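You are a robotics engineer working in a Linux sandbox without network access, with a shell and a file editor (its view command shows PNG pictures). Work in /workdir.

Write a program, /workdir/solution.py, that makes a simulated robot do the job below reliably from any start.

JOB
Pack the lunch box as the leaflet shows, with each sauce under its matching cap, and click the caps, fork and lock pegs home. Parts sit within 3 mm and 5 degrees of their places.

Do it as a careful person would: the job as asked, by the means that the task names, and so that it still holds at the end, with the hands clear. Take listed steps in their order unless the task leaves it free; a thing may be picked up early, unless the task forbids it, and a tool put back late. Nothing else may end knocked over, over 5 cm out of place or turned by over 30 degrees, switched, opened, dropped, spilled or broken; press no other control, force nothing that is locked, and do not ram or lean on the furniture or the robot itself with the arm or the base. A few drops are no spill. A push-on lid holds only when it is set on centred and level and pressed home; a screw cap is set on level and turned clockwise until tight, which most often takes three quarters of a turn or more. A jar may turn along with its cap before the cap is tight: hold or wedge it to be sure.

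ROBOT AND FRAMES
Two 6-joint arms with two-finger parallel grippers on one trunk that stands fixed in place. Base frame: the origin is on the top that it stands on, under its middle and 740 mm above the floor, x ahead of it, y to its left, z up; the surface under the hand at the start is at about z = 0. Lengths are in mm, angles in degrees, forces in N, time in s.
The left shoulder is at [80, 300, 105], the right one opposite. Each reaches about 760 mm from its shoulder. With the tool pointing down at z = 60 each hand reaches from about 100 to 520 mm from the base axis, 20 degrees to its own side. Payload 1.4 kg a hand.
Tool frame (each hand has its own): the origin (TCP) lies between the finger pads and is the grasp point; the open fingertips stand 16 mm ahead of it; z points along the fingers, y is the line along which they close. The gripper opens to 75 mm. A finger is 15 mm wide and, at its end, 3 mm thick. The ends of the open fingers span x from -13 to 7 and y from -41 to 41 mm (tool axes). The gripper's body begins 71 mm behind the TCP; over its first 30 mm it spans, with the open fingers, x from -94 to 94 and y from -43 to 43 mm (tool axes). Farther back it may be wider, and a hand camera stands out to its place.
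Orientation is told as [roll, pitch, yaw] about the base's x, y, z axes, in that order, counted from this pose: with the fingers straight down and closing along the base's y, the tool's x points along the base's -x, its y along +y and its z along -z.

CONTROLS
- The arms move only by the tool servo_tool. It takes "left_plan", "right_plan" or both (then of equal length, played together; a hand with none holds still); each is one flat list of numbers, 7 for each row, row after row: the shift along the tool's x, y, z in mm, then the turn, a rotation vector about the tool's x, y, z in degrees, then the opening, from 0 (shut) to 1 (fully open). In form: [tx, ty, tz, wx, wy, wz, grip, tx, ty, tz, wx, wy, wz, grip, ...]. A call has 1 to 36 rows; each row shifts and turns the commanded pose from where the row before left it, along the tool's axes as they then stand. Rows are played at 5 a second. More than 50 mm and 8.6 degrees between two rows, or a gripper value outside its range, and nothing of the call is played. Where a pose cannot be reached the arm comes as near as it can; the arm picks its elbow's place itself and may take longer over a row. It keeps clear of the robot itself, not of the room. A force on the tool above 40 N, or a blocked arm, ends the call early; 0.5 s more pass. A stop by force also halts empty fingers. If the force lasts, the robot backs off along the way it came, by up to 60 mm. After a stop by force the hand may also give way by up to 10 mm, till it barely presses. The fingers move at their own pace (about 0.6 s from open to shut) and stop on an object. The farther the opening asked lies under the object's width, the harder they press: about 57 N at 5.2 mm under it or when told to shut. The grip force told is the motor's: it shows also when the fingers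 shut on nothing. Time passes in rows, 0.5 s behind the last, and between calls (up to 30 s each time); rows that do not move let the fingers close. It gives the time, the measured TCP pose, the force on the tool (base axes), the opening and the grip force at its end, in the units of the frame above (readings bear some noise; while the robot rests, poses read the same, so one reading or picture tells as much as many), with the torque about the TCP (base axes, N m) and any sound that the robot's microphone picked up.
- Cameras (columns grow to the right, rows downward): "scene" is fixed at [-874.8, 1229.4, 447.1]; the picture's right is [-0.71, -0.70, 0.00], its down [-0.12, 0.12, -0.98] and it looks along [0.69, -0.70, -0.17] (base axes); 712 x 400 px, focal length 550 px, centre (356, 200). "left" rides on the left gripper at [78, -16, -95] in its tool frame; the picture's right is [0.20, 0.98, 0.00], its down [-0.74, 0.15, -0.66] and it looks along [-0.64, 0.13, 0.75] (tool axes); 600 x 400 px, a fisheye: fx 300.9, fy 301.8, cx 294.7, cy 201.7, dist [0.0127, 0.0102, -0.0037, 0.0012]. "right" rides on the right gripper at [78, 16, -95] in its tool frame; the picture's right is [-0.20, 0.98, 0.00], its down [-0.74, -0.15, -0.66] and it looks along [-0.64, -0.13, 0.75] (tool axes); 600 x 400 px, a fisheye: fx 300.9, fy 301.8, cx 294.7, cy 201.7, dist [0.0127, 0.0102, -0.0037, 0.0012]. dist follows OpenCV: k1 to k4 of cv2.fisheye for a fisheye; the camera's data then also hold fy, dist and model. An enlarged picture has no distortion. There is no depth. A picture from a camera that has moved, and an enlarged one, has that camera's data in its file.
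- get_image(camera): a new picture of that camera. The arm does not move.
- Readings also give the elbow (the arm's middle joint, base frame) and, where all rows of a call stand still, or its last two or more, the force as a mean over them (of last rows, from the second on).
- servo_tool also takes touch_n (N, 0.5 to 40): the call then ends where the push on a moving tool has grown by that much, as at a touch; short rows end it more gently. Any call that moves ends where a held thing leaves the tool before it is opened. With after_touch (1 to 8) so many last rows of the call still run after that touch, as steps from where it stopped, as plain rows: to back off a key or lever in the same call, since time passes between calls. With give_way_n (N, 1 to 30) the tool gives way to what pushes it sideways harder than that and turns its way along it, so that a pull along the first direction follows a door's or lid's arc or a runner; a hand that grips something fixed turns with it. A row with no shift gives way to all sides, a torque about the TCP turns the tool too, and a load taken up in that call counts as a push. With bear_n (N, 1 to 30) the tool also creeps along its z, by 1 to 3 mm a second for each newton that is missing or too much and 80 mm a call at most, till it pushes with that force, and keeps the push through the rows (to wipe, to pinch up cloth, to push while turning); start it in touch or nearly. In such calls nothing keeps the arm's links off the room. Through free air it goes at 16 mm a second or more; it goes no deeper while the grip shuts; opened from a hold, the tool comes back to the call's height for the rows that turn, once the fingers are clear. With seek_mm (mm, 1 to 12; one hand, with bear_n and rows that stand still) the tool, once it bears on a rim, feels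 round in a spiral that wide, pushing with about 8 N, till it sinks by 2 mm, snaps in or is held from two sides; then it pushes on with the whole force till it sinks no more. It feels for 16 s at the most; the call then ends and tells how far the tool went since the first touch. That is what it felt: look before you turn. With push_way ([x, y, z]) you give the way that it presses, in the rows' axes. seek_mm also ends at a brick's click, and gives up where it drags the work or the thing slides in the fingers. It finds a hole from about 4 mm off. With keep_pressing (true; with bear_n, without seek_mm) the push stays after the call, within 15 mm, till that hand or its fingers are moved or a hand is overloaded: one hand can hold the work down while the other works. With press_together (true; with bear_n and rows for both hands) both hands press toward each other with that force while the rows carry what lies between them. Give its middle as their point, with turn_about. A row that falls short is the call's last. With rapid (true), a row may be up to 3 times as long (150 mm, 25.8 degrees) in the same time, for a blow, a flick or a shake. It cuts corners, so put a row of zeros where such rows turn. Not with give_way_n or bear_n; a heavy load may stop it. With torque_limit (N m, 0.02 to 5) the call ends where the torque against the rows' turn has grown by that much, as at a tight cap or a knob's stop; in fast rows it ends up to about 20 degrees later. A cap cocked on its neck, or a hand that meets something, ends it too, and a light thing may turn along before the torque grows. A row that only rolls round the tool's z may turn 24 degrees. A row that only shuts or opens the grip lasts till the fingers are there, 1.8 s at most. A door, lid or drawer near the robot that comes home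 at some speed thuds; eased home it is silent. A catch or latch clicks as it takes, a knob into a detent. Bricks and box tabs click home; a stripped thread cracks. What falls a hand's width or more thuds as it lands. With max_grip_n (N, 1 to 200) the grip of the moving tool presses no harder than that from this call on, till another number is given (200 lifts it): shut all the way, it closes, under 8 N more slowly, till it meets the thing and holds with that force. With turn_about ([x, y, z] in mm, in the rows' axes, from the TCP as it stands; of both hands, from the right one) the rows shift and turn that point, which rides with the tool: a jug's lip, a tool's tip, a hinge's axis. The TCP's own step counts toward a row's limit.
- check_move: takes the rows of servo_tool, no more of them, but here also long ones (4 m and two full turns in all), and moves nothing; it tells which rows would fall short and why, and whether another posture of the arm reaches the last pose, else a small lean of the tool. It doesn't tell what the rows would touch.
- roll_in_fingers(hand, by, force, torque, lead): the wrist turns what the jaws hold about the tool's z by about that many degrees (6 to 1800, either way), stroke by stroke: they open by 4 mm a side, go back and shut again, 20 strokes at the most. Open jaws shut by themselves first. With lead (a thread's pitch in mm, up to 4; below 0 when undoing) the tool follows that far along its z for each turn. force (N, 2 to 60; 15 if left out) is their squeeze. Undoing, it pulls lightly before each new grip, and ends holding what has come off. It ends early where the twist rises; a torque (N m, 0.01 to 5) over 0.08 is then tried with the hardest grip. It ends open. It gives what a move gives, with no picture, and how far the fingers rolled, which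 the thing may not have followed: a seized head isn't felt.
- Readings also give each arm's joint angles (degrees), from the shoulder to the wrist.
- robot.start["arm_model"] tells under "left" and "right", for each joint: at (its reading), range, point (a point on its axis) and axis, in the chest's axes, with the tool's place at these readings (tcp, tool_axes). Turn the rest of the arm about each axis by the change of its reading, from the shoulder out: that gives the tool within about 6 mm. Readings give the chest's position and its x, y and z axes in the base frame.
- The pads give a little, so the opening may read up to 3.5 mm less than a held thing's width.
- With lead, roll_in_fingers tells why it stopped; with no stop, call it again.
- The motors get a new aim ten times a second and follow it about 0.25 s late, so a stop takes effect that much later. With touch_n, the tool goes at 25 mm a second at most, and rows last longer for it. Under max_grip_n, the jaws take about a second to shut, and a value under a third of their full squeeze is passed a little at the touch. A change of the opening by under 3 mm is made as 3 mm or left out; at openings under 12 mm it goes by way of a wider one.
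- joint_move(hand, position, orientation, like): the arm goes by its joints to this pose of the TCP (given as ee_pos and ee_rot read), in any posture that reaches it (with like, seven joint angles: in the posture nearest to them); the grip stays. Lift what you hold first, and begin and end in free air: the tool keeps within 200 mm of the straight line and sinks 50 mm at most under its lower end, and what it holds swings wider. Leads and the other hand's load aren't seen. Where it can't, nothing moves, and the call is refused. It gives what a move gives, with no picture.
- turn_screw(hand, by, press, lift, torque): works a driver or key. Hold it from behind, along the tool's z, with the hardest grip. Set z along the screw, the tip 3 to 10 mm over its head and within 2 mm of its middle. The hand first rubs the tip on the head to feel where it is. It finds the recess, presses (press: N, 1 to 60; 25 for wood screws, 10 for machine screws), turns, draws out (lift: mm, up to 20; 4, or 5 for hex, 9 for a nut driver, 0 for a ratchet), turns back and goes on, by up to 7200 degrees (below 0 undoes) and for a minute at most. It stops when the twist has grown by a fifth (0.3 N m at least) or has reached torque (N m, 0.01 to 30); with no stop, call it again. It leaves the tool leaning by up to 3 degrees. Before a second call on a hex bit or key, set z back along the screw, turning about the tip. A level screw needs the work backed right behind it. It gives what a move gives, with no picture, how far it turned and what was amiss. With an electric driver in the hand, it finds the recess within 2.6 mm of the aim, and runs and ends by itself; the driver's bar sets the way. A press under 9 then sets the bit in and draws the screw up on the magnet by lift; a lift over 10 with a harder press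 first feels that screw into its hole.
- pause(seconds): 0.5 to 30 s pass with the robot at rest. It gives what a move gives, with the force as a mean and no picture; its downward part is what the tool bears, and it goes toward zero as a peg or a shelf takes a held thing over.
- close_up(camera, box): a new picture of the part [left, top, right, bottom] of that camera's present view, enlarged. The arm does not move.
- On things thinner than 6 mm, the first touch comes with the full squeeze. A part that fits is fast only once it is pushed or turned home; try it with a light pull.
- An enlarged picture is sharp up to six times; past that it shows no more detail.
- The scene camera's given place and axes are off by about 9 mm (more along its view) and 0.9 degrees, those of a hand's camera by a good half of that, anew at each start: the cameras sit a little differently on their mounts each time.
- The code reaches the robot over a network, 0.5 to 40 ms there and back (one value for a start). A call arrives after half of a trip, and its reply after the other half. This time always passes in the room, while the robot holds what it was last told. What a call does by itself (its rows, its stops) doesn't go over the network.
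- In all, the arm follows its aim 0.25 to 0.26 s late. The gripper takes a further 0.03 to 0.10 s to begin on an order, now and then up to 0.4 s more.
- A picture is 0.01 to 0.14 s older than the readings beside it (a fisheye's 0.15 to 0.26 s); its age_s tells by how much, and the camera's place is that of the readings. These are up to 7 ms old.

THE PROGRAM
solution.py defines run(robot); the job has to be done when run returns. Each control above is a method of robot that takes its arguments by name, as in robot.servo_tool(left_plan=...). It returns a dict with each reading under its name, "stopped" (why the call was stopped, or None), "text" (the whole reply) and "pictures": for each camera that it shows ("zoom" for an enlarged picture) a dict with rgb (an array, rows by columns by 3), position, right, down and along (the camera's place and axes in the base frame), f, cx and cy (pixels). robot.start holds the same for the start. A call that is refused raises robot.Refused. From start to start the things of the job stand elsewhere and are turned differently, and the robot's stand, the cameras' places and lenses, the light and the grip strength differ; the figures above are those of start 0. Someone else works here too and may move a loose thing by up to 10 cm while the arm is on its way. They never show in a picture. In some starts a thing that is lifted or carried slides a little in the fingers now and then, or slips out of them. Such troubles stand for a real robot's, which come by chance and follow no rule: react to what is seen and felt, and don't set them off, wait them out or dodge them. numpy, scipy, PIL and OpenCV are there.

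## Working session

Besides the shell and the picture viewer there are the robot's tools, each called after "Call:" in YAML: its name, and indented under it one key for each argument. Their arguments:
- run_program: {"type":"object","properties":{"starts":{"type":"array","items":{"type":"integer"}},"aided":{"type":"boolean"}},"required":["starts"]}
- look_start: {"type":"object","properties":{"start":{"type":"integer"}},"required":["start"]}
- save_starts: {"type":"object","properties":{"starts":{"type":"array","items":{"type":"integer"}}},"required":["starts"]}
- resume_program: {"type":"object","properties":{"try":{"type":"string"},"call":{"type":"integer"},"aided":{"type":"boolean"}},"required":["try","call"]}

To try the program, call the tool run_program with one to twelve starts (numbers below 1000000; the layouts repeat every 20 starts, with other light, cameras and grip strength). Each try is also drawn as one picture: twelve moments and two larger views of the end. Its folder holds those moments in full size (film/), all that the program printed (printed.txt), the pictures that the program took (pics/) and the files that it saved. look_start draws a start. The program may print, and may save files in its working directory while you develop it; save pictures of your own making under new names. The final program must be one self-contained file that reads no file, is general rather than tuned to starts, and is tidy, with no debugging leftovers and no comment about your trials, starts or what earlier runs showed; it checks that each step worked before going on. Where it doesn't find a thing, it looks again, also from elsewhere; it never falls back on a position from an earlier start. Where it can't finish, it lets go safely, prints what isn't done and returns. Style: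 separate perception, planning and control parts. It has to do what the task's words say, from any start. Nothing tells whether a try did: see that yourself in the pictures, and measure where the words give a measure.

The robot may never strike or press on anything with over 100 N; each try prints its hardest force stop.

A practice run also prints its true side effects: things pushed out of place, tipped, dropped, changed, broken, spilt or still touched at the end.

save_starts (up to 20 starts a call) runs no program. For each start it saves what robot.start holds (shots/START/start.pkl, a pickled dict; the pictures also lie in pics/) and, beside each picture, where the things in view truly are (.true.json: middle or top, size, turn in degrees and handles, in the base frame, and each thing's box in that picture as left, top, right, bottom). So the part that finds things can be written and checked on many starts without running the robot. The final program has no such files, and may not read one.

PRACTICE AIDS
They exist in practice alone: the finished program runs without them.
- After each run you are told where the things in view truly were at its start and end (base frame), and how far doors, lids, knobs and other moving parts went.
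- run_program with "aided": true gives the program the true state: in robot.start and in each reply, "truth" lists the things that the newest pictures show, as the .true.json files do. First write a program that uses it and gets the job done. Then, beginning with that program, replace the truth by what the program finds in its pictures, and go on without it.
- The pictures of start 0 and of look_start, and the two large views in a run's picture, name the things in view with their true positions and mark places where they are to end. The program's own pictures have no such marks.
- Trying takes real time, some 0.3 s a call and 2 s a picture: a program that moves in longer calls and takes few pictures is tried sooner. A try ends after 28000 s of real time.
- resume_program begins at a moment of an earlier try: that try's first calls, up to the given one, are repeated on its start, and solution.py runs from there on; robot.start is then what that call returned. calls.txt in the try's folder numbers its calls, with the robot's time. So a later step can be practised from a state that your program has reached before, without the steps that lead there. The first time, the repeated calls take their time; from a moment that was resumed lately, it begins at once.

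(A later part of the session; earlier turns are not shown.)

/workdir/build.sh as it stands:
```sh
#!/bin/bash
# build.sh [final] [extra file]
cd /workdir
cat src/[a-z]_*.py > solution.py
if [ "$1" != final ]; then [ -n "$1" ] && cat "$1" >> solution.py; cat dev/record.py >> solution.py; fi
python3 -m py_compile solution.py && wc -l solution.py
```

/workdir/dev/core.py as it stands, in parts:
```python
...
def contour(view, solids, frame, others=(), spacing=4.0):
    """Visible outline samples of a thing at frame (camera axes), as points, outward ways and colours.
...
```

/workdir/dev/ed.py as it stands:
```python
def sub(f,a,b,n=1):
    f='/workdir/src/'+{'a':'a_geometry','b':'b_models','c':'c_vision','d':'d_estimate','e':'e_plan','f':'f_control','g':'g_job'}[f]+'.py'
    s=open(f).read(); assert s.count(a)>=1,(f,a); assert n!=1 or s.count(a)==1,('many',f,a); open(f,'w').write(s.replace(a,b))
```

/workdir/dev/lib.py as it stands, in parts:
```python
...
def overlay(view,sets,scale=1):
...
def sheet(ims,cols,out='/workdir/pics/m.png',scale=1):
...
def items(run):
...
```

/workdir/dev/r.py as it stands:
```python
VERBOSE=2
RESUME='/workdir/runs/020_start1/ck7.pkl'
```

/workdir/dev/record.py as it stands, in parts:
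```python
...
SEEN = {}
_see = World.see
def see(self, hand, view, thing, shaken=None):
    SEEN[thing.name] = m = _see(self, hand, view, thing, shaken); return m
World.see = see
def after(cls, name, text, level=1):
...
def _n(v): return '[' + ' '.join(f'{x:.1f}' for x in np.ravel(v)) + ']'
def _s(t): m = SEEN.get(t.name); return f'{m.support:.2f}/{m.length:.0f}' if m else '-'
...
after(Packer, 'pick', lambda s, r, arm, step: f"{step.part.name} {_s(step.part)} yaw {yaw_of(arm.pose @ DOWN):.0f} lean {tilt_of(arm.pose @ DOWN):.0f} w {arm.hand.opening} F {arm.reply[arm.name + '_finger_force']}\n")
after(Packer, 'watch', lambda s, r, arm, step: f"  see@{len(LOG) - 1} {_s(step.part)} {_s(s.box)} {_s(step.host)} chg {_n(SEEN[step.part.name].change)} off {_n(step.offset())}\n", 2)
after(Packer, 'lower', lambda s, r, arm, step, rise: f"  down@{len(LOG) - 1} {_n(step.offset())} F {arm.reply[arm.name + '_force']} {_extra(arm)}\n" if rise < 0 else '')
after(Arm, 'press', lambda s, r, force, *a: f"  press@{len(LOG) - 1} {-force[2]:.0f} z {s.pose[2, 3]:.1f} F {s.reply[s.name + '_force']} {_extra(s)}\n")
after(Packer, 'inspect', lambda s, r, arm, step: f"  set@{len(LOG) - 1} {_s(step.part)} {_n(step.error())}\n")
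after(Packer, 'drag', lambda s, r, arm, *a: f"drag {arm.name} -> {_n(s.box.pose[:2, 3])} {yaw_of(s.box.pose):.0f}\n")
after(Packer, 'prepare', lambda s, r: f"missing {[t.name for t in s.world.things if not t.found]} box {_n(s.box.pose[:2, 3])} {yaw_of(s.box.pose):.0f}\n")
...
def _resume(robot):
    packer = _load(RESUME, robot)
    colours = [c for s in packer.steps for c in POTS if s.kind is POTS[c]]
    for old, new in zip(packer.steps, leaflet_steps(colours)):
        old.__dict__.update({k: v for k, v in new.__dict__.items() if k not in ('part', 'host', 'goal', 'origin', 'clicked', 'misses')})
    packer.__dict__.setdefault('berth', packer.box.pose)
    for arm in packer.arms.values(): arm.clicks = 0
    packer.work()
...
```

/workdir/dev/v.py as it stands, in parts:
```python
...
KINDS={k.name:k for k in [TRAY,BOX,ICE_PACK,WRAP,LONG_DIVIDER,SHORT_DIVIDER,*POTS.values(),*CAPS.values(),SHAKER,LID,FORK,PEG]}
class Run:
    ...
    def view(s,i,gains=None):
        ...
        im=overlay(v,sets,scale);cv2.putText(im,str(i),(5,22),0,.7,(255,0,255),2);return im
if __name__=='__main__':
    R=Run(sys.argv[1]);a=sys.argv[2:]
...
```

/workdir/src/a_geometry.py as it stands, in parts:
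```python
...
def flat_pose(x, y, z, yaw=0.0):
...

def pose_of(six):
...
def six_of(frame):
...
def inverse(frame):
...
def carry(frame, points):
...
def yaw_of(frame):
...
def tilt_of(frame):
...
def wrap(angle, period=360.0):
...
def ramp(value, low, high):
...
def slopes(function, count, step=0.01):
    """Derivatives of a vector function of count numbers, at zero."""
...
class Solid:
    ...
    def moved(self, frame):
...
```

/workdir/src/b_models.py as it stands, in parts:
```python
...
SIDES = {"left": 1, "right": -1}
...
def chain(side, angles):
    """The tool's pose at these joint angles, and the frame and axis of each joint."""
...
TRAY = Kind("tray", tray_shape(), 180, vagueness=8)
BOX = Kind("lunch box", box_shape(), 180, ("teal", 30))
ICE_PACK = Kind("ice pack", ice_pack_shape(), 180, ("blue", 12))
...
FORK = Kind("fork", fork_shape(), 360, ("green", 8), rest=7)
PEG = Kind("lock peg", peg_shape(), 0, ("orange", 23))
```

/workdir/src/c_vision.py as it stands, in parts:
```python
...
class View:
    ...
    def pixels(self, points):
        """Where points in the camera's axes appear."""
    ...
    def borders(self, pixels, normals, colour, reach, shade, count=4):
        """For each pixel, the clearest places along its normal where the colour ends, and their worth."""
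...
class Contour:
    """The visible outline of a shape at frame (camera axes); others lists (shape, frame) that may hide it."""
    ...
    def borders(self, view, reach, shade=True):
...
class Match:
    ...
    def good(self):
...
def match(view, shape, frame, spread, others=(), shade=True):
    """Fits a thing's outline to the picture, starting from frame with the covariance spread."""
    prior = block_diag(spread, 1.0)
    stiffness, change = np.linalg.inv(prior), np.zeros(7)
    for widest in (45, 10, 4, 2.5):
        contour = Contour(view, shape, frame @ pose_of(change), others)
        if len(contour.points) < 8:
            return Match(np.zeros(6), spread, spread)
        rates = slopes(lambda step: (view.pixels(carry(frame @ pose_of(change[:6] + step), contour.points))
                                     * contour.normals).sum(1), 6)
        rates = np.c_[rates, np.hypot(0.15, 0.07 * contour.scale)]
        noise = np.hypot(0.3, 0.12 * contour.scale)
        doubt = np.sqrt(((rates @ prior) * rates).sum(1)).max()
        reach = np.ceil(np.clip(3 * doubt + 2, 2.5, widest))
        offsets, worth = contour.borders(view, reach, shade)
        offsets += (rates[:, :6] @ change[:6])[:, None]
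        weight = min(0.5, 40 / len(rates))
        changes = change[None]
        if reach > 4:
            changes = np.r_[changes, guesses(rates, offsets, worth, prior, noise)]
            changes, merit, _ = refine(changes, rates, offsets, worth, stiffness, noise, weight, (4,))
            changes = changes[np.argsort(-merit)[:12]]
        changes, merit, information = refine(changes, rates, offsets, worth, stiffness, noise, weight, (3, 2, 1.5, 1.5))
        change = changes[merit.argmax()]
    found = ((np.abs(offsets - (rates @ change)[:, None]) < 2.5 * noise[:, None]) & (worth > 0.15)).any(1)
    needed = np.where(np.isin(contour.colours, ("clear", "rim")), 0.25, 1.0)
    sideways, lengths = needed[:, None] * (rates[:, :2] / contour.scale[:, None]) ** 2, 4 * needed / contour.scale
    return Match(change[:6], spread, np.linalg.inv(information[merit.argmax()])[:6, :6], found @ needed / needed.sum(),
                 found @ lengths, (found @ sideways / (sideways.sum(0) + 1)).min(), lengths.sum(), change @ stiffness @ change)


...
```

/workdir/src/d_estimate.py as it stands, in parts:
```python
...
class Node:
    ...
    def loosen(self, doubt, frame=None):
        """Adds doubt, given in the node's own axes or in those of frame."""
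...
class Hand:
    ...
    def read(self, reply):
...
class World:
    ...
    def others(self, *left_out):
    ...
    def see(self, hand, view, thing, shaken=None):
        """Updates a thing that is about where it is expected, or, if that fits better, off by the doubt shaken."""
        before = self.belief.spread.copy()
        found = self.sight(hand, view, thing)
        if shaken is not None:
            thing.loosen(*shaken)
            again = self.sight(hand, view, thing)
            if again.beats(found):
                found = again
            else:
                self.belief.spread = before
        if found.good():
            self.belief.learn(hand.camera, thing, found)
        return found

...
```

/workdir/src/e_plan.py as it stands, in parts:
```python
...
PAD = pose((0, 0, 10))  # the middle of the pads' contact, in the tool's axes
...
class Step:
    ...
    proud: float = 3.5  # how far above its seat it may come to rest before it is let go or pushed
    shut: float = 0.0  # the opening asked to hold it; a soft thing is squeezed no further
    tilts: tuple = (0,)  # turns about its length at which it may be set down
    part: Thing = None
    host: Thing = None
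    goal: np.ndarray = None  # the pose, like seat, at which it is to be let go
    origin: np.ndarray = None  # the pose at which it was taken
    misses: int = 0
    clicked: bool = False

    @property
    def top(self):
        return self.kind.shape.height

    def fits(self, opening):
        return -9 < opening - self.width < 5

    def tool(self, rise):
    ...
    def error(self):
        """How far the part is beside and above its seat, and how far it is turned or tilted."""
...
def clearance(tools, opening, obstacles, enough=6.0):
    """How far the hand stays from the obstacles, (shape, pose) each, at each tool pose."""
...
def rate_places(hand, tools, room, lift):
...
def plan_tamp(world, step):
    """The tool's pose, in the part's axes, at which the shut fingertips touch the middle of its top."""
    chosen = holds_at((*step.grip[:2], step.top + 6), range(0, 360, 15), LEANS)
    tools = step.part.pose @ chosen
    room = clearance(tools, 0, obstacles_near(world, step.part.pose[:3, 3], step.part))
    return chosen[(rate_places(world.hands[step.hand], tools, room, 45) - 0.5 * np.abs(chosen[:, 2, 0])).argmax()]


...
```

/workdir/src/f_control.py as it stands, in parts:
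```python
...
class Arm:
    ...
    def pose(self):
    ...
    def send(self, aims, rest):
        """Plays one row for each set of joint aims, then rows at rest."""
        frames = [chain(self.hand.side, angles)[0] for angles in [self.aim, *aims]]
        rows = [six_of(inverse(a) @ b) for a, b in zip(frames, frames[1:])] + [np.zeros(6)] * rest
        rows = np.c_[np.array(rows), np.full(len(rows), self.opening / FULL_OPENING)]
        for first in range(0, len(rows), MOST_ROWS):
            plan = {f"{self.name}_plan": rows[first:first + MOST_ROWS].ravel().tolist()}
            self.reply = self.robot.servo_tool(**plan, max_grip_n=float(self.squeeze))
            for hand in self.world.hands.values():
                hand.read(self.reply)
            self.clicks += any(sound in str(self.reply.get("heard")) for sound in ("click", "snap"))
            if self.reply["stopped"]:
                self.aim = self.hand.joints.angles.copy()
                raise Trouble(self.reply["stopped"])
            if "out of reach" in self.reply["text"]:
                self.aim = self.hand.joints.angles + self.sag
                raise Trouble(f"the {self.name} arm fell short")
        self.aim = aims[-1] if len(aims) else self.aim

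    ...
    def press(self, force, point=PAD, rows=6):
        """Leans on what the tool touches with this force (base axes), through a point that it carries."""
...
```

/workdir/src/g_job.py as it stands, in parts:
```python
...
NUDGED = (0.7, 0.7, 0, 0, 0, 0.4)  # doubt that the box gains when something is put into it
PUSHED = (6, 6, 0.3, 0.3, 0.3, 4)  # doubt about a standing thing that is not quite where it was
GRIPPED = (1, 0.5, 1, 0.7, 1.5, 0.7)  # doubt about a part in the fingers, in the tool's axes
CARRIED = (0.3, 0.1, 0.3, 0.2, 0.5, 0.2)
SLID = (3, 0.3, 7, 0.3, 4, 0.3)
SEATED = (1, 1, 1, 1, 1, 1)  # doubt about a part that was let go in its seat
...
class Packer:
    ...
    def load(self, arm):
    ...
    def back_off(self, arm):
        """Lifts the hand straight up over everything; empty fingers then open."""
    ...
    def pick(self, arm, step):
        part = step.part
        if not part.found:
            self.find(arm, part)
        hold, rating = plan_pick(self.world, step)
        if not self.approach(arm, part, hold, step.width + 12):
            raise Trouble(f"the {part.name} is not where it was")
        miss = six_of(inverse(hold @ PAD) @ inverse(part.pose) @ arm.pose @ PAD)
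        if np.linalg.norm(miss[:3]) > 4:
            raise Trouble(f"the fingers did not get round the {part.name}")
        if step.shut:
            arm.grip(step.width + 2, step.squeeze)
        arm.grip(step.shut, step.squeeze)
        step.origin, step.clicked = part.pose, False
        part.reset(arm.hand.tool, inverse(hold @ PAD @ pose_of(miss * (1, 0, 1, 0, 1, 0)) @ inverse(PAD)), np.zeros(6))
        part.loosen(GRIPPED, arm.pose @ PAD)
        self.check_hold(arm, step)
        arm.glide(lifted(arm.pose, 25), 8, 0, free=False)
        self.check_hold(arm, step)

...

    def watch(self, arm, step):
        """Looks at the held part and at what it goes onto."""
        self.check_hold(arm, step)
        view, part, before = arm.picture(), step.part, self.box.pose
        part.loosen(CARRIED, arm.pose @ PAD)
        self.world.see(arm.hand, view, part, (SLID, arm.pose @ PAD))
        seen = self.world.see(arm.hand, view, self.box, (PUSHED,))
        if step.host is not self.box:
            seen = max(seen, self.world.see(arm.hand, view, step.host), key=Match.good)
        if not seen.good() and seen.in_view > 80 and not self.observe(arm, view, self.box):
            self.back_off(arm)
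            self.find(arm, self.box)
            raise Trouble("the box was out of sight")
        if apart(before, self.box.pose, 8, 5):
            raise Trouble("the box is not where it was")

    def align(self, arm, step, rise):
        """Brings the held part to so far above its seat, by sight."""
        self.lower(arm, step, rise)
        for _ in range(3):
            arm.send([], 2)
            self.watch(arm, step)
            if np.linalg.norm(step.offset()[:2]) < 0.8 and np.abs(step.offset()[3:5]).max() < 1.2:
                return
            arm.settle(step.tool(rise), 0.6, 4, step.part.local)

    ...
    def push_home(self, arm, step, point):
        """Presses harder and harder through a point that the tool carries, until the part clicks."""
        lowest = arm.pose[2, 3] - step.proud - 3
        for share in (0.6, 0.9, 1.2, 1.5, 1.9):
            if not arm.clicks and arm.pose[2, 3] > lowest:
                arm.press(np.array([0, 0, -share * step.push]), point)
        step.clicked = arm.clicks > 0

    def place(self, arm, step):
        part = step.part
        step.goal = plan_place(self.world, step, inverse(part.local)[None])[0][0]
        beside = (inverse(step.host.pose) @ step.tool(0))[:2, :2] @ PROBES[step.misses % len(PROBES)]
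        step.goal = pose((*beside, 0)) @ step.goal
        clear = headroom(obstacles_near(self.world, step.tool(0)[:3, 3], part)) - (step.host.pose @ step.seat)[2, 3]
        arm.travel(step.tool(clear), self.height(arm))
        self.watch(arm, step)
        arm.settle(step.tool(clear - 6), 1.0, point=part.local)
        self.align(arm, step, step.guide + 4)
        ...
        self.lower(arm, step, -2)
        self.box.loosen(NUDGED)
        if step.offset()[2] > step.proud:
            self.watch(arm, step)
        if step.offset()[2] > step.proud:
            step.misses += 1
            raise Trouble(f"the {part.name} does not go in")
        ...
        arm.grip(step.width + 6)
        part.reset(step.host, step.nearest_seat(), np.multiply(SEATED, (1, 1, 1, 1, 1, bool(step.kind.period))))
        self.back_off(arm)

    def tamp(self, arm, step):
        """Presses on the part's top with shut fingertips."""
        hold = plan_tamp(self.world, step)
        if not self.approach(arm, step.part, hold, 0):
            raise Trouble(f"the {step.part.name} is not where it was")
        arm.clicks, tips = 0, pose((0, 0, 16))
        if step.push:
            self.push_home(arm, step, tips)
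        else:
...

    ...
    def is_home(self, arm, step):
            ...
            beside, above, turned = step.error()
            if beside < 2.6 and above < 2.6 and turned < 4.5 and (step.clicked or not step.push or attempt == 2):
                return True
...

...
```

View /workdir/pics/m.png

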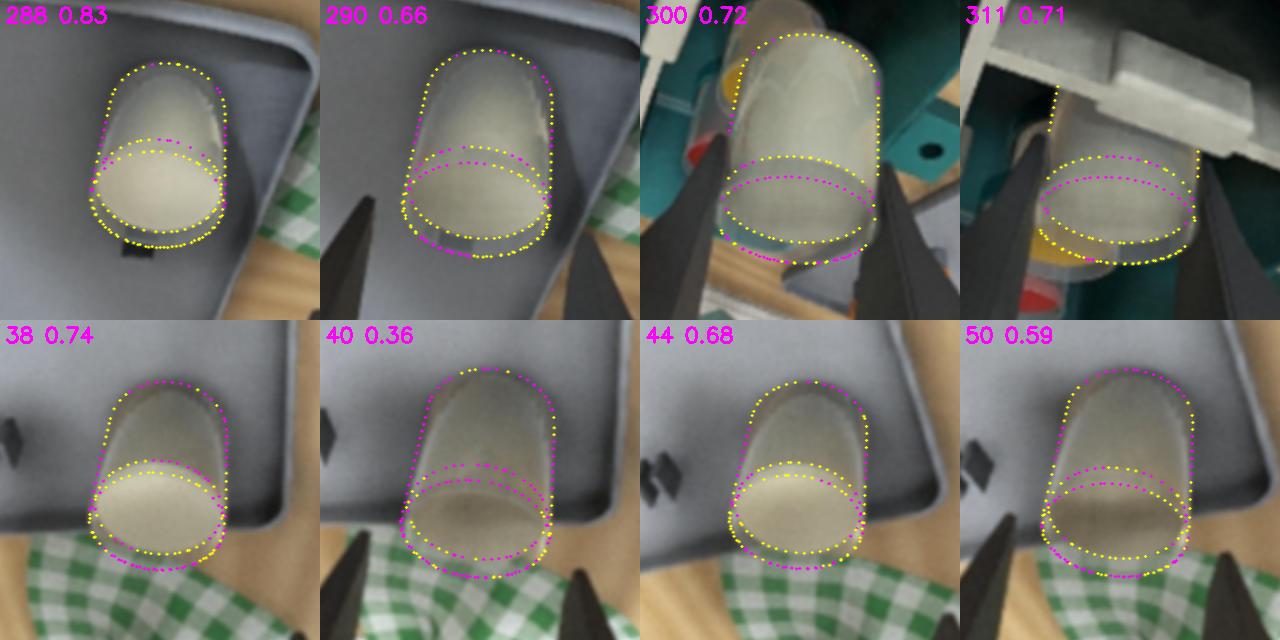

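```bash
cd /workdir/dev && export OMP_NUM_THREADS=1 && cat > e.py <<'E'
"""e.py run [name]: believed minus true pose of each held thing relative to the box, at each picture"""
from v import *
def errors(R,name=''):
    out=[]
    for i in sorted(R.S):
        e=[e for e in R.S[i] if e[1]['held'] and name in e[0]];b=[e for e in R.S[i] if e[0]=='lunch box']
        if not e or not b: continue
        n,k=e[0];kb=b[0][1];tr=R.L[i][2].get('truth',[])
        key={'wrap':'wrap','shaker':'shaker','lid':'lid','fork':'fork','lock peg':'peg'}.get(n,n.replace(' cap',' pot cap'))
        tb=[t for t in tr if t['name']=='lunch box'];tp=sorted([t for t in tr if key in t['name']],key=lambda t:-t['centre'][2])
        if not tb or not tp: continue
        tb,tp=tb[0],tp[0]
        P=dict(kb['others'])[n] if n!='lock peg' else max([T for m,T in kb['others'] if m==n],key=lambda T:(kb['camera']@T)[2,3])
        B=kb['frame']@pose_of(kb['change']);rel=inverse(B)@P
        bel=carry(rel,(0,0,tp['size'][2]/2))
        yb=yaw_of(kb['camera']@B);yb=yb+wrap(tb['yaw']-yb,180)
        tru=carry(inverse(flat_pose(*tb['centre'][:2],0,yb)),tp['centre'])
        tool=inverse(B)@k['hands'][k['hand']=='right'][1]
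        d=bel-tru;ax=tool[:2,:2]/np.linalg.norm(tool[:2,:2],axis=0)
        out.append((i,n,d,d[:2]@ax,six_of(inverse(k['hands'][k['hand']=='right'][1]@PAD)@P@pose((0,0,0)))[:3],tilt_of(rel),tp['tilt']))
    return out
if __name__=='__main__':
    for i,n,d,t,h,a,b in errors(Run(sys.argv[1]),*sys.argv[2:]): print(i,n,'err box',d.round(1),'tool xy',t.round(1),'foot in pad',h.round(1),f'tilt {a:.1f}/{b}')
E
python3 e.py 020; grep -n "snap" ../runs/021_start1/calls.txt ../runs/021_start1/*.txt | head
```

```text
75 ice pack err box [-0.3  0.2  0.7] tool xy [0.3 0.2] foot in pad [ 0.3  0.  11.4] tilt 7.0/7
89 ice pack err box [-0.4  0.5 -0.1] tool xy [0.4 0.5] foot in pad [ 0.2  0.  11.5] tilt 7.0/7
111 wrap err box [ 0.  -0.5  0.9] tool xy [-0.  -0.5] foot in pad [-0.9  0.2 15. ] tilt 8.0/8
121 wrap err box [0.1 0.3 1.1] tool xy [-0.1  0.3] foot in pad [-1.   0.5 14.9] tilt 8.0/7
127 wrap err box [0.1 0.5 0.3] tool xy [-0.1  0.5] foot in pad [-1.   0.8 14.9] tilt 7.7/5
133 wrap err box [ 0.2 -0.   0.4] tool xy [-0.2 -0. ] foot in pad [-1.   1.2 14.9] tilt 7.6/4
156 long divider err box [-1.   0.3  0.4] tool xy [-1.  -0.3] foot in pad [12.2  0.2 42.5] tilt 0.5/0
162 long divider err box [-1.8 -0.1 -0.1] tool xy [-1.8  0.1] foot in pad [11.8  0.2 42.9] tilt 0.4/1
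167 long divider err box [-2.1  0.3  0.2] tool xy [-2.1 -0.3] foot in pad [11.5  0.2 43.2] tilt 0.1/1
196 short divider err box [-1.   0.3  1.1] tool xy [-0.3  1. ] foot in pad [ 4.7 -0.7 44.9] tilt 1.6/1
200 short divider err box [-0.7  0.1  0.4] tool xy [-0.1  0.7] foot in pad [ 4.8 -0.7 44.9] tilt 0.3/1
203 short divider err box [-0.9 -0.1  0.8] tool xy [0.1 1. ] foot in pad [ 4.8 -0.7 44.9] tilt 0.3/1
232 ketchup pot err box [ 0.3 -0.1 -0.2] tool xy [-0.3 -0.2] foot in pad [-0.4 -0.1 31.7] tilt 0.4/1
243 ketchup pot err box [-0.   0.   0.2] tool xy [0. 0.] foot in pad [-0.4 -0.1 31.7] tilt 0.0/0
263 mustard pot err box [-0.7  0.1  0.4] tool xy [0.7 0.1] foot in pad [ 0.4  0.4 31.1] tilt 0.5/1
274 mustard pot err box [-0.4  0.4 -0. ] tool xy [0.4 0.4] foot in pad [ 0.3  0.4 31. ] tilt 0.2/1
278 mustard pot err box [-0.3  0.1  0.4] tool xy [0.3 0.1] foot in pad [ 0.3  0.4 30.9] tilt 0.3/1
300 mayo pot err box [-3.4 -0.5 -1.6] tool xy [-3.4 -0.4] foot in pad [ 8.8 -0.5 31.3] tilt 0.7/1
311 mayo pot err box [-2.6 -0.3 -1. ] tool xy [-2.6 -0.4] foot in pad [ 8.9 -0.1 31.1] tilt 0.4/1
317 mayo pot err box [-3.1 -0.  -1. ] tool xy [-3.  -0.8] foot in pad [ 9.2 -0.1 30.9] tilt 0.3/1
340 red cap err box [-1.2 -0.2 -0.7] tool xy [-1.2  0.2] foot in pad [1.2 0.1 7.6] tilt 0.6/1
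348 red cap err box [-1.2 -0.3 -0.3] tool xy [-1.2  0.3] foot in pad [1.2 0.  7.6] tilt 0.4/0
```

```bash
cd /workdir/dev && export OMP_NUM_THREADS=1 && cat > et.py <<'E'
"""et.py run name idx...: model at the true pose (relative to the box) over the raw picture"""
from e import *
R=Run(sys.argv[1]);name=sys.argv[2];E={e[0]:e for e in errors(R,name)};ims=[];sc=5;h=65
for i in map(int,sys.argv[3:]):
    _,n,d,*_=E[i];kb=[e for e in R.S[i] if e[0]=='lunch box'][0][1];B=kb['frame']@pose_of(kb['change'])
    P=B@pose(-d)@inverse(B)@dict(kb['others'])[n];v=R.view(i);sh=KINDS[n].in_hand or KINDS[n].shape
    c=Contour(v,sh,P,R.others(kb)[:2],spacing=6);v.rgb=255*(v.rgb/np.percentile(v.rgb,90))**.8
    im=overlay(v,[(c.pixels,(255,0,0))],sc);m=(v.pixels(carry(P,(0,0,.6*sh.height)))*sc).astype(int)+2*h*sc
    ims.append(np.pad(im,((2*h*sc,)*2,(2*h*sc,)*2,(0,0)))[m[1]-h*sc:m[1]+h*sc,m[0]-50*sc:m[0]+50*sc])
sheet(ims,len(ims))
E
python3 et.py 020 "pot" 300 311 243
```

```text
(no output)
```

View /workdir/pics/m.png

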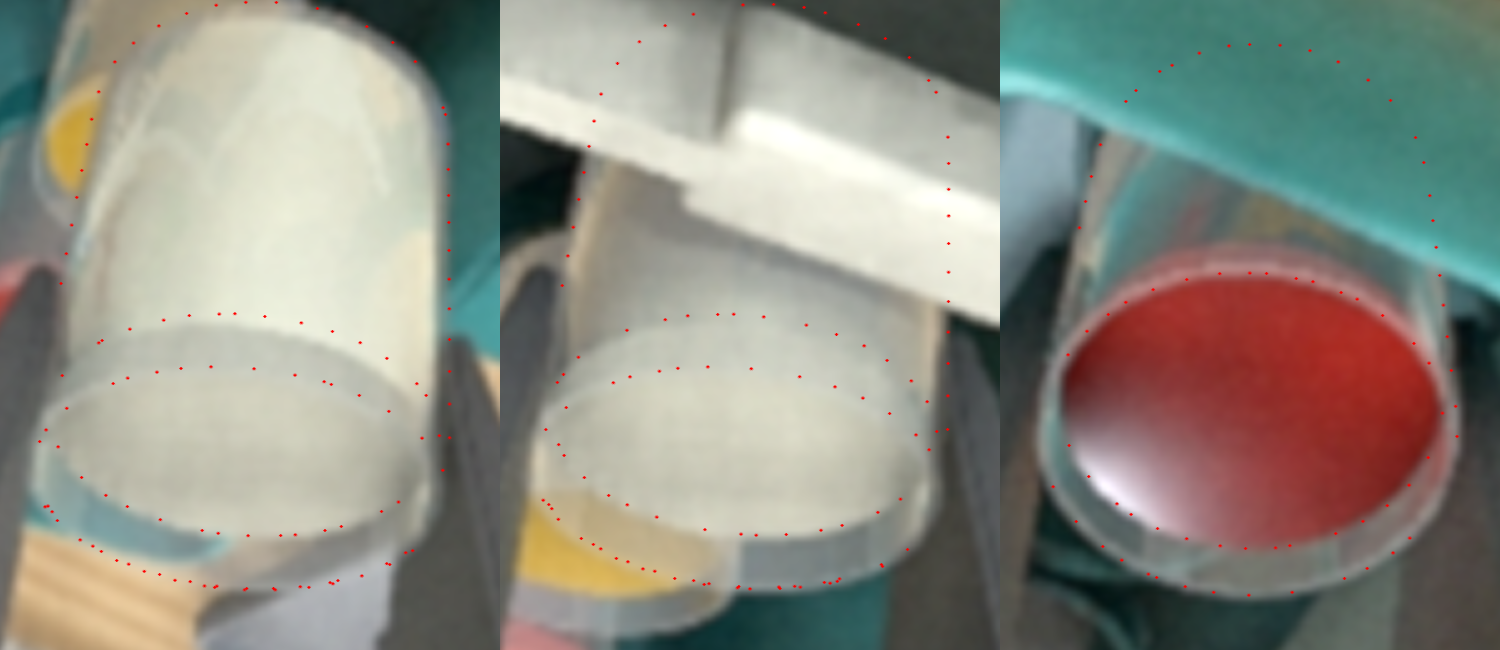

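```bash
cd /workdir/dev && export OMP_NUM_THREADS=1 && for r in 017 018 019 021; do echo $r; python3 e.py $r | awk '{k=$2} c[k]++<2' | cut -c1-130; done; python3 - <<'E'
from v import *
R=Run('020')
for i in (243,300,311):
    print([(t['name'],t['size'],t['centre']) for t in R.L[i][2]['truth'] if 'pot' in t['name'] or t['name']=='lunch box'])
    k=[e for e in R.S[i] if e[0]=='lunch box'][0][1];T=k['camera']@k['frame']@pose_of(k['change']);print(T[:3,3],yaw_of(T),tilt_of(T),k['camera'][:3,3],np.sqrt(np.diag(k['spread'])))
p=list(R.L[300][2]['pictures'].values())[0];print({k:v for k,v in p.items() if k in('f','fy','cx','cy','dist')})
E
```

```text
017
70 ice pack err box [0.8 0.7 1.3] tool xy [ 0.8 -0.7] foot in pad [-0.6 -0.2 15. ] tilt 6.1/7
81 ice pack err box [ 0.4 -0.1 -0.7] tool xy [0.4 0.1] foot in pad [-0.9  0.1 16.4] tilt 7.0/8
110 wrap err box [ 0.7 -0.1  1. ] tool xy [0.7 0.1] foot in pad [ 2.7  0.  14. ] tilt 6.9/7
120 wrap err box [0.4 0.2 1.4] tool xy [ 0.4 -0.2] foot in pad [ 2.8  0.1 13.7] tilt 6.8/7
142 long divider err box [ 0.5 -0.2  0.1] tool xy [0.5 0.2] foot in pad [ 7.9 -0.5 42.5] tilt 0.8/1
147 long divider err box [-0.  -0.1  0. ] tool xy [-0.   0.1] foot in pad [ 7.9 -0.5 42.4] tilt 0.3/1
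179 short divider err box [0.6 1.9 5.1] tool xy [1.9 0.6] foot in pad [ 9.1 -0.2 48.4] tilt 2.4/3
183 short divider err box [-0.4  1.9  5.5] tool xy [ 1.9 -0.4] foot in pad [ 8.6 -0.2 48.1] tilt 1.8/1
018
11 short divider err box [0.9 1.  2.4] tool xy [1.  0.9] foot in pad [ 9.   0.  51.3] tilt 1.6/3
16 short divider err box [0.2 1.  2.5] tool xy [1.  0.2] foot in pad [ 9.1  0.  51.3] tilt 0.2/2
41 ketchup pot err box [0.5 0.5 0.3] tool xy [ 0.5 -0.5] foot in pad [12.1  0.2 33.7] tilt 0.6/1
52 ketchup pot err box [ 0.4 -0.4  0.4] tool xy [0.4 0.4] foot in pad [12.1  0.1 33.6] tilt 0.2/0
019
12 mustard pot err box [-0.5  0.1  0.2] tool xy [-0.4 -0.3] foot in pad [10.1 -0.3 29.8] tilt 0.3/0
22 mustard pot err box [-0.8  0.2  0.2] tool xy [-0.7 -0.4] foot in pad [10.3  0.  29.6] tilt 0.2/0
021
18 red cap err box [-1.   0.1 -0.3] tool xy [-1.  -0.1] foot in pad [0.6 0.1 7.1] tilt 0.4/1
26 red cap err box [-1.4 -0.  -0.6] tool xy [-1.4  0. ] foot in pad [0.7 0.1 7.1] tilt 0.4/0
[('lunch box', [190.0, 198.0, 66.0], [264.0, 17.0, 33.0]), ('ketchup pot', [36.0, 36.0, 44.0], [320.0, 70.0, 40.0]), ('mustard pot', [36.0, 36.0, 44.0], [232.0, 300.0, 26.0]), ('mayo pot', [36.0, 36.0, 44.0], [232.0, 440.0, 27.0]), ('red pot cap', [41.0, 41.0, 12.0], [278.0, -388.0, 10.0]), ('yellow pot cap', [41.0, 41.0, 12.0], [413.0, -402.0, 10.0]), ('white pot cap', [41.0, 41.0, 12.0], [345.0, -395.0, 10.0])]
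[253.49  15.87  -0.16] -164.40696131826218 0.10003751312436264 [372.19 120.27 160.64] [0.15 0.12 0.19 0.09 0.14 0.06]
[('lunch box', [190.0, 198.0, 66.0], [264.0, 17.0, 33.0]), ('ketchup pot', [36.0, 36.0, 44.0], [321.0, 69.0, 26.0]), ('mustard pot', [36.0, 36.0, 44.0], [276.0, 57.0, 26.0]), ('mayo pot', [36.0, 36.0, 44.0], [231.0, 43.0, 104.0]), ('red pot cap', [41.0, 41.0, 12.0], [278.0, -388.0, 10.0]), ('yellow pot cap', [41.0, 41.0, 12.0], [413.0, -402.0, 10.0]), ('white pot cap', [41.0, 41.0, 12.0], [345.0, -395.0, 10.0])]
[252.75  15.33  -0.4 ] -164.5128886433317 0.11875314980822943 [132.13 -23.15 193.51] [0.15 0.07 0.13 0.08 0.07 0.07]
[('lunch box', [190.0, 198.0, 66.0], [264.0, 17.0, 33.0]), ('ketchup pot', [36.0, 36.0, 44.0], [321.0, 69.0, 26.0]), ('mustard pot', [36.0, 36.0, 44.0], [276.0, 57.0, 26.0]), ('mayo pot', [36.0, 36.0, 44.0], [230.0, 44.0, 42.0]), ('red pot cap', [41.0, 41.0, 12.0], [278.0, -388.0, 10.0]), ('yellow pot cap', [41.0, 41.0, 12.0], [413.0, -402.0, 10.0]), ('white pot cap', [41.0, 41.0, 12.0], [345.0, -395.0, 10.0])]
[253.    15.12  -0.4 ] -164.63848728541598 0.3310003188587539 [131.85 -24.6  131.62] [0.11 0.06 0.09 0.07 0.06 0.06]
{'f': 300.9, 'cx': 294.7, 'cy': 201.7, 'fy': 301.8, 'dist': array([ 0.01,  0.01, -0.  ,  0.  ])}
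```

```bash
cd /workdir/dev && export OMP_NUM_THREADS=1 && python3 - <<'E'
import pickle,glob,numpy as np
for s in range(0,8):
    d=pickle.load(open(f'/workdir/shots/{s}/start.pkl','rb'))
    print(s,[(c,p['f'],p.get('fy'),p['cx'],p['cy']) for c,p in d['pictures'].items() if c!='scene'],list(d['pictures']['left']['dist']))
E
sed -n 40,75p lib.py
```

```text
0 [('right', 300.9, 301.8, 294.7, 201.7), ('left', 300.9, 301.8, 294.7, 201.7)] [np.float64(0.0127), np.float64(0.0102), np.float64(-0.0037), np.float64(0.0012)]
1 [('right', 300.9, 301.8, 294.7, 201.7), ('left', 300.9, 301.8, 294.7, 201.7)] [np.float64(0.0127), np.float64(0.0102), np.float64(-0.0037), np.float64(0.0012)]
2 [('right', 300.9, 301.8, 294.7, 201.7), ('left', 300.9, 301.8, 294.7, 201.7)] [np.float64(0.0127), np.float64(0.0102), np.float64(-0.0037), np.float64(0.0012)]
3 [('right', 300.9, 301.8, 294.7, 201.7), ('left', 300.9, 301.8, 294.7, 201.7)] [np.float64(0.0127), np.float64(0.0102), np.float64(-0.0037), np.float64(0.0012)]
4 [('right', 300.9, 301.8, 294.7, 201.7), ('left', 300.9, 301.8, 294.7, 201.7)] [np.float64(0.0127), np.float64(0.0102), np.float64(-0.0037), np.float64(0.0012)]
5 [('right', 300.9, 301.8, 294.7, 201.7), ('left', 300.9, 301.8, 294.7, 201.7)] [np.float64(0.0127), np.float64(0.0102), np.float64(-0.0037), np.float64(0.0012)]
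6 [('right', 300.9, 301.8, 294.7, 201.7), ('left', 300.9, 301.8, 294.7, 201.7)] [np.float64(0.0127), np.float64(0.0102), np.float64(-0.0037), np.float64(0.0012)]
7 [('right', 300.9, 301.8, 294.7, 201.7), ('left', 300.9, 301.8, 294.7, 201.7)] [np.float64(0.0127), np.float64(0.0102), np.float64(-0.0037), np.float64(0.0012)]
    """V: dicts with view, id (shared pose), T via poses[id] @ v.get('L'); prior (T0, cov); others(v)"""
    d=dict(d);d0=dict(d);nf=len(free);groups={}
    for v in V: groups.setdefault(v.get('id',id(v)),[]).append(v)
    for reach in reaches:
        blocks=[];cache={}
        for g in groups.values():
            R=[];Y=[];W=[]
            for v in g:
                key=v.get('key',0)
                if key not in cache: cache[key]=(model(d,v),[model({**d,k:d[k]+.05},v) for k in free])
                S,S2=cache[key];T=v['T'];w=v['view'];c=Contour(w,S,T,v.get('others',()))
                if len(c.points)<5: continue
                o,wt=c.borders(w,reach);k=(wt*np.exp(-.5*(o/reach*1.5)**2)).argmax(1);n=np.arange(len(k))
                J=slopes(lambda x:(w.pixels(carry(T@pose_of(x),c.points))*c.normals).sum(1),6)
                Js=np.array([shape_rates(w,c,S,s,T)/.05 for s in S2]).reshape(nf,len(n)).T
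                R.append(np.c_[J,Js]);Y.append(o[n,k]);W.append(ramp(wt[n,k],.1,.5))
            if not R: continue
            T0,cov=g[0].get('prior',(g[0]['T'],np.eye(6)*100))
            blocks.append([np.concatenate(R),np.concatenate(Y),np.concatenate(W),np.linalg.inv(cov),six_of(inverse(g[0]['T'])@T0),g,np.zeros(6)])
        x=np.zeros(nf);pw=np.array([1/sig.get(k,3.)**2 for k in free])
        for _ in range(8):
            H=np.diag(pw);b=pw*[d0[k]-d[k] for k in free];keep=[];E=[]
            for R,Y,W,Pi,m,g,p in blocks:
                e=Y-R@np.r_[p,x];ww=W/(1+(e/max(.35,reach/6))**2);E.append(e[W>.5])
                A=(R.T*ww)@R;y=(R.T*ww)@Y;A[:6,:6]+=Pi;y[:6]+=Pi@m
                Ai=np.linalg.inv(A[:6,:6]);H=H+A[6:,6:]-A[6:,:6]@Ai@A[:6,6:];b=b+y[6:]-A[6:,:6]@Ai@y[:6];keep.append((Ai,A[:6,6:],y[:6]))
            x=np.linalg.solve(H,b) if nf else x
            for bl,(Ai,B,y) in zip(blocks,keep): bl[6]=Ai@(y-B@x)
        for bl in blocks:
            for v in bl[5]: v['T']=v['T']@pose_of(bl[6])
        for k,s in zip(free,x): d[k]+=s
    E=np.concatenate(E);sd=np.sqrt(np.diag(np.linalg.inv(H))) if nf else []
    if verbose: print('n',len(E),'med',np.median(abs(E)).round(3),'p90',np.percentile(abs(E),90).round(2),' '.join(f'{k}={d[k]:.2f}({s:.2f})' for k,s in zip(free,sd)))
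    return d
def nominal(h): return camera_mount(SIDES[h])
def cam_cov(T,sig):
```

```bash
cd /workdir/dev && export OMP_NUM_THREADS=1 && cat > lens.py <<'E'
from v import *
import copy
def with_lens(v,x):
    w=copy.copy(v);w.focal=v.focal*(1+x[0]/100)*np.array([1,1+x[1]/100]);w.centre=v.centre+x[2:4];w.bend=v.bend+np.r_[0,0,x[5]/100,x[4]/100,0];return w
def fit(R,hand,names=('lunch box',),sig=(2,1,5,5,2,1e-3),most=40):
    V=[]
    for i in sorted(R.S):
        for name in names:
            e=[k for n,k in R.S[i] if n==name and k['hand']==hand and k['support']>.85 and k['length']>250 and not k['held']]
            if e: V.append([R.view(i),KINDS[name].shape,e[0]['frame']@pose_of(e[0]['change']),R.others(e[0])])
    V=V[:most];x=np.zeros(6)
    if not V: return
    for it in range(4):
        H=np.diag(1/np.array(sig)**2.);b=-H@x;keep=[];E=[]
        for e in V:
            v,sh,T,oth=e;w=with_lens(v,x);c=Contour(w,sh,T,oth);o,wt=c.borders(w,3);k=(wt*np.exp(-.5*(o/1.5)**2)).argmax(1);n=np.arange(len(k))
            J=slopes(lambda s:(with_lens(v,x+s[6:12]).pixels(carry(T@pose_of(s[:6]),c.points))*c.normals).sum(1),12)
            J=np.c_[J[:,:6],np.ones(len(J)),J[:,6:]]
            y=o[n,k];W=ramp(wt[n,k],.1,.5)/(1+(y/.6)**2)/.35**2*.3;E.append(y[W>.3])
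            A=(J.T*W)@J;g=(J.T*W)@y;Ai=np.linalg.inv(A[:7,:7]+np.diag([1e-3]*6+[1/.2**2]))
            H=H+A[7:,7:]-A[7:,:7]@Ai@A[:7,7:];b=b+g[7:]-A[7:,:7]@Ai@g[:7];keep.append((Ai,A[:7,7:],g[:7]))
        d=np.linalg.solve(H,b);x=x+d
        for e,(Ai,B,g) in zip(V,keep): e[2]=e[2]@pose_of((Ai@(g-B@d))[:6])
        if it==0: m0=np.median(abs(np.concatenate(E)))
    print(hand,len(V),'f% asp% cx cy k1% k2%',x.round(2),'sd',np.sqrt(np.diag(np.linalg.inv(H))).round(2),'med',m0.round(3),np.median(abs(np.concatenate(E))).round(3))
if __name__=='__main__':
    for r in sys.argv[1:]:
        R=Run(r);print(r)
        for h in SIDES: fit(R,h,('lunch box','lid'))
E
python3 lens.py 017 020
```

```text
017
left 31 f% asp% cx cy k1% k2% [-0.44 -0.44 -1.14 -0.73 -0.11  0.  ] sd [0.14 0.09 0.91 0.96 0.08 0.  ] med 0.127 0.105
right 5 f% asp% cx cy k1% k2% [ 0.77 -0.23  1.06  1.94  0.64 -0.  ] sd [0.33 0.18 2.53 2.67 0.45 0.  ] med 0.224 0.193
020
left 29 f% asp% cx cy k1% k2% [ 0.04 -0.2  -0.53 -0.45 -0.14 -0.  ] sd [0.12 0.04 0.85 0.96 0.07 0.  ] med 0.104 0.092
right 7 f% asp% cx cy k1% k2% [-0.17  0.    2.73 -3.4  -0.27 -0.  ] sd [0.24 0.15 2.   1.9  0.18 0.  ] med 0.133 0.119
```

```bash
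cd /workdir/dev && export OMP_NUM_THREADS=1 && python3 - <<'E'
from e import *
R=Run('020')
ims=[]
for i in (300,311):
    kb=[e for e in R.S[i] if e[0]=='lunch box'][0][1];B=kb['frame']@pose_of(kb['change']);v=R.view(i)
    tr={t['name']:t for t in R.L[i][2]['truth']};tb=tr['lunch box'];W=B@inverse(flat_pose(*tb['centre'][:2],0,-164.6))
    sets=[]
    for n in ('ketchup pot','mustard pot','mayo pot','long divider','short divider'):
        t=tr[n];T=W@flat_pose(*t['centre'][:2],t['centre'][2]-t['size'][2]/2,t['yaw'] if 'div' in n else 0)
        oth=[(KINDS[m].shape,X) for m,X in kb['others'] if m!=n]+R.others(kb)[:2]+[(BOX.shape,B)]
        m=match(v,KINDS[n].shape,T,np.diag([3,3,.3 if n!='mayo pot' else 3,.5,.5,.5])**2,oth)
        print(i,n,f'{m.support:.2f} {m.length:.0f}',(inverse(W)@T)[:3,:3]@m.change[:3],m.change[3:],np.sqrt(np.diag(m.spread))[:3])
        sets.append((Contour(v,KINDS[n].shape,T,oth).pixels,(255,0,0)))
    sets.append((Contour(v,BOX.shape,B,R.others(kb)).pixels,(255,255,0)))
    ims.append(overlay(v,sets,2)[:640,100:1000])
sheet(ims,2)
E
```

```text
300 ketchup pot 0.94 28 [0.02 1.03 0.02] [ 0.13 -0.06  0.03] [0.59 0.34 0.3 ]
300 mustard pot 0.62 22 [3.82 2.67 0.05] [-0.61 -0.25 -0.  ] [0.31 0.24 0.3 ]
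300 mayo pot 0.72 94 [ 3.27  1.45 -1.99] [-0.21  0.05  0.08] [0.38 0.29 0.38]
300 long divider 0.98 533 [1.46 0.17 0.02] [0.04 0.41 0.47] [0.44 0.41 0.29]
300 short divider 0.94 273 [ 0.65 -0.   -0.02] [ 0.08 -0.09  0.66] [0.34 0.18 0.29]
311 ketchup pot 0.98 40 [1.13 1.78 0.05] [-0.05 -0.09 -0.01] [0.73 0.5  0.29]
311 mustard pot 0.89 27 [ 1.5   1.61 -0.02] [0.15 0.03 0.02] [0.59 0.32 0.28]
311 mayo pot 0.74 85 [ 1.95  1.15 -0.89] [0.77 0.37 0.08] [0.62 0.44 0.47]
311 long divider 0.96 324 [2.97 0.59 0.  ] [ 0.06 -0.43  0.59] [0.63 0.37 0.29]
311 short divider 0.75 220 [0.71 0.4  0.09] [-0.1   0.06  0.75] [0.32 0.22 0.26]
```

View /workdir/pics/m.png

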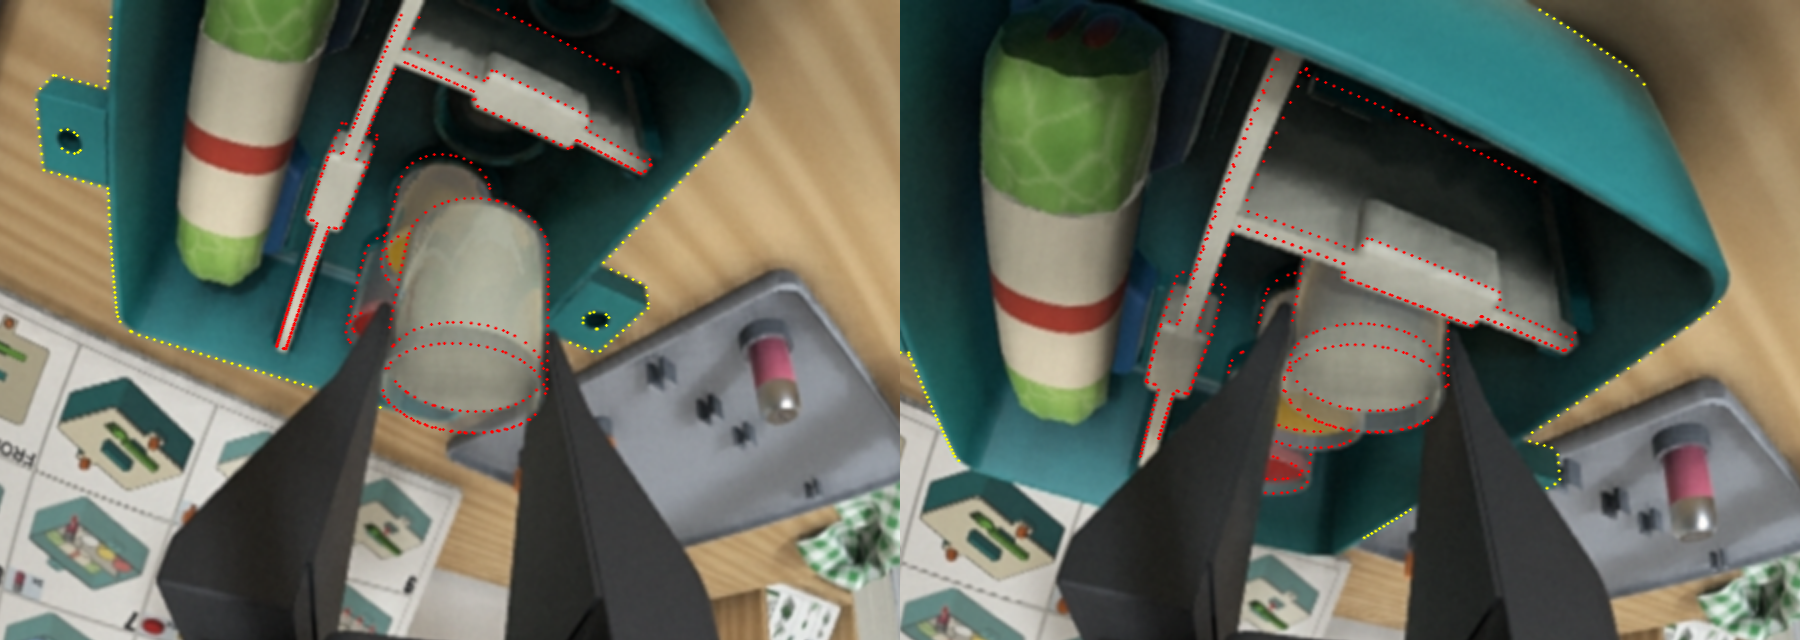

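```bash
cd /workdir/dev && export OMP_NUM_THREADS=1 && python3 - <<'E'
from ed import sub
sub('c','''        rates = np.c_[rates, np.hypot(0.15, 0.07 * contour.scale)]
''','''        faint = np.isin(contour.colours, ("clear", "rim"))
        rates = np.c_[rates, np.hypot(0.25, 0.1 * contour.scale) * (1 + faint)]  # how much fatter it may look
''')
sub('c','''needed = np.where(np.isin(contour.colours, ("clear", "rim")), 0.25, 1.0)''','''needed = np.where(faint, 0.25, 1.0)''')
sub('d','''    def see(self, hand, view, thing, shaken=None):
        """Updates a thing that is about where it is expected, or, if that fits better, off by the doubt shaken."""''',
'''    def see(self, hand, view, thing, shaken=None, repeated=False):
        """Updates a thing that is about where it is expected, or, if that fits better, off by the doubt shaken.

        A repeated view of the same kind tells nothing new unless the thing has moved.
        """''')
sub('d','''                found = again
            else:
                self.belief.spread = before
        if found.good():
''','''                found, repeated = again, False
            else:
                self.belief.spread = before
        if found.good() and not repeated:
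''')
sub('g','''    def watch(self, arm, step):''','''    def watch(self, arm, step, repeated=False):''')
sub('g','''        part.loosen(CARRIED, arm.pose @ PAD)
        self.world.see(arm.hand, view, part, (SLID, arm.pose @ PAD))
''','''        if not repeated:
            part.loosen(CARRIED, arm.pose @ PAD)
        self.world.see(arm.hand, view, part, (SLID, arm.pose @ PAD), repeated)
''')
sub('g','''            self.watch(arm, step)
            if np.linalg.norm''','''            self.watch(arm, step, repeated=True)
            if np.linalg.norm''')
sub('g','SLID = (3, 0.3, 7,','SLID = (2, 0.3, 7,')
sub('g','GRIPPED = (1, 0.5, 1, 0.7, 1.5, 0.7)','GRIPPED = (0.8, 0.4, 1, 0.5, 1.2, 0.5)')
sub('f','''        frames = [chain(self.hand.side, angles)[0] for angles in [self.aim, *aims]]
''','''        if len(aims):
            aims = [*np.linspace(self.aim, aims[0], int(np.abs(aims[0] - self.aim).sum() / 7) + 2)[1:], *aims[1:]]
        frames = [chain(self.hand.side, angles)[0] for angles in [self.aim, *aims]]
''')
sub('g','''        for share in (0.6, 0.9, 1.2, 1.5, 1.9):
            if not arm.clicks and arm.pose[2, 3] > lowest:
                arm.press(np.array([0, 0, -share * step.push]), point)
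        step.clicked = arm.clicks > 0
''','''        for share in (0.5, 0.9, 1.2, 1.5, 1.9):
            if (share < 1 or not step.clicked and not arm.clicks) and arm.pose[2, 3] > lowest:
                arm.press(np.array([0, 0, -share * step.push]), point)
        step.pressed = True
''')
sub('g','''bool(step.kind.period))))
        self.back_off(arm)
''','''bool(step.kind.period))))
        self.back_off(arm)
        step.clicked = arm.clicks > 0
''')
sub('g','''        hold = plan_tamp(self.world, step)
''','''        hold, arm.clicks, tips = plan_tamp(self.world, step), 0, pose((0, 0, 16))
''')
sub('g','''        arm.clicks, tips = 0, pose((0, 0, 16))
''','')
sub('g','''        self.box.loosen(NUDGED)
        self.back_off(arm)

    def inspect''','''        self.box.loosen(NUDGED)
        self.back_off(arm)
        step.clicked |= arm.clicks > 0

    def inspect''')
sub('g','''(step.clicked or not step.push or attempt == 2)''','''(not step.push or step.pressed and step.clicked or attempt == 2)''')
sub('g','''step.origin, step.clicked = part.pose, False''','''step.origin, step.pressed, step.clicked = part.pose, False, False''')
sub('e','''    clicked: bool = False
''','''    pressed: bool = False
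    clicked: bool = False
''')
sub('e','''(rate_places(world.hands[step.hand], tools, room, 45) - 0.5 * np.abs(chosen[:, 2, 0])).argmax()]''','''(rate_places(world.hands[step.hand], tools, room, 45) - 0.5 * np.abs(chosen[:, 2, 0]) - 0.001 * turns).argmax()]''')
sub('e','''    room = clearance(tools, 0, obstacles_near''','''    turns = np.abs([wrap(yaw_of(tool) - yaw_of(world.hands[step.hand].tool.pose)) for tool in tools])
    room = clearance(tools, 0, obstacles_near''')
s=open('record.py').read()
s=s.replace("'clicked', 'misses')","'clicked', 'misses', 'pressed')").replace("def see(self, hand, view, thing, shaken=None):\n    SEEN[thing.name] = m = _see(self, hand, view, thing, shaken)","def see(self, hand, view, thing, *a):\n    SEEN[thing.name] = m = _see(self, hand, view, thing, *a)").replace("after(Packer, 'watch', lambda s, r, arm, step:","after(Packer, 'watch', lambda s, r, arm, step, **k:")
s=s.replace("{_s(step.part)} {_n(step.error())}\\n","{_s(step.part)} {_n(step.error())} {'CLICK' * step.clicked}\\n")
open('record.py','w').write(s)
E
python3 z0.py 020 mayo 300 n=red 340;  cd .. && ./build.sh dev/r.py
```

```text
300 mayo 0.82 -> 0.70 len 93 [ 1.2 -0.4  1.5 -0.6 -0.2 -0.1]
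340 red 0.98 -> 0.98 len 103 [ 0.5 -0.2  1.2  0.3  0.7 -0. ]
1841 solution.py
```

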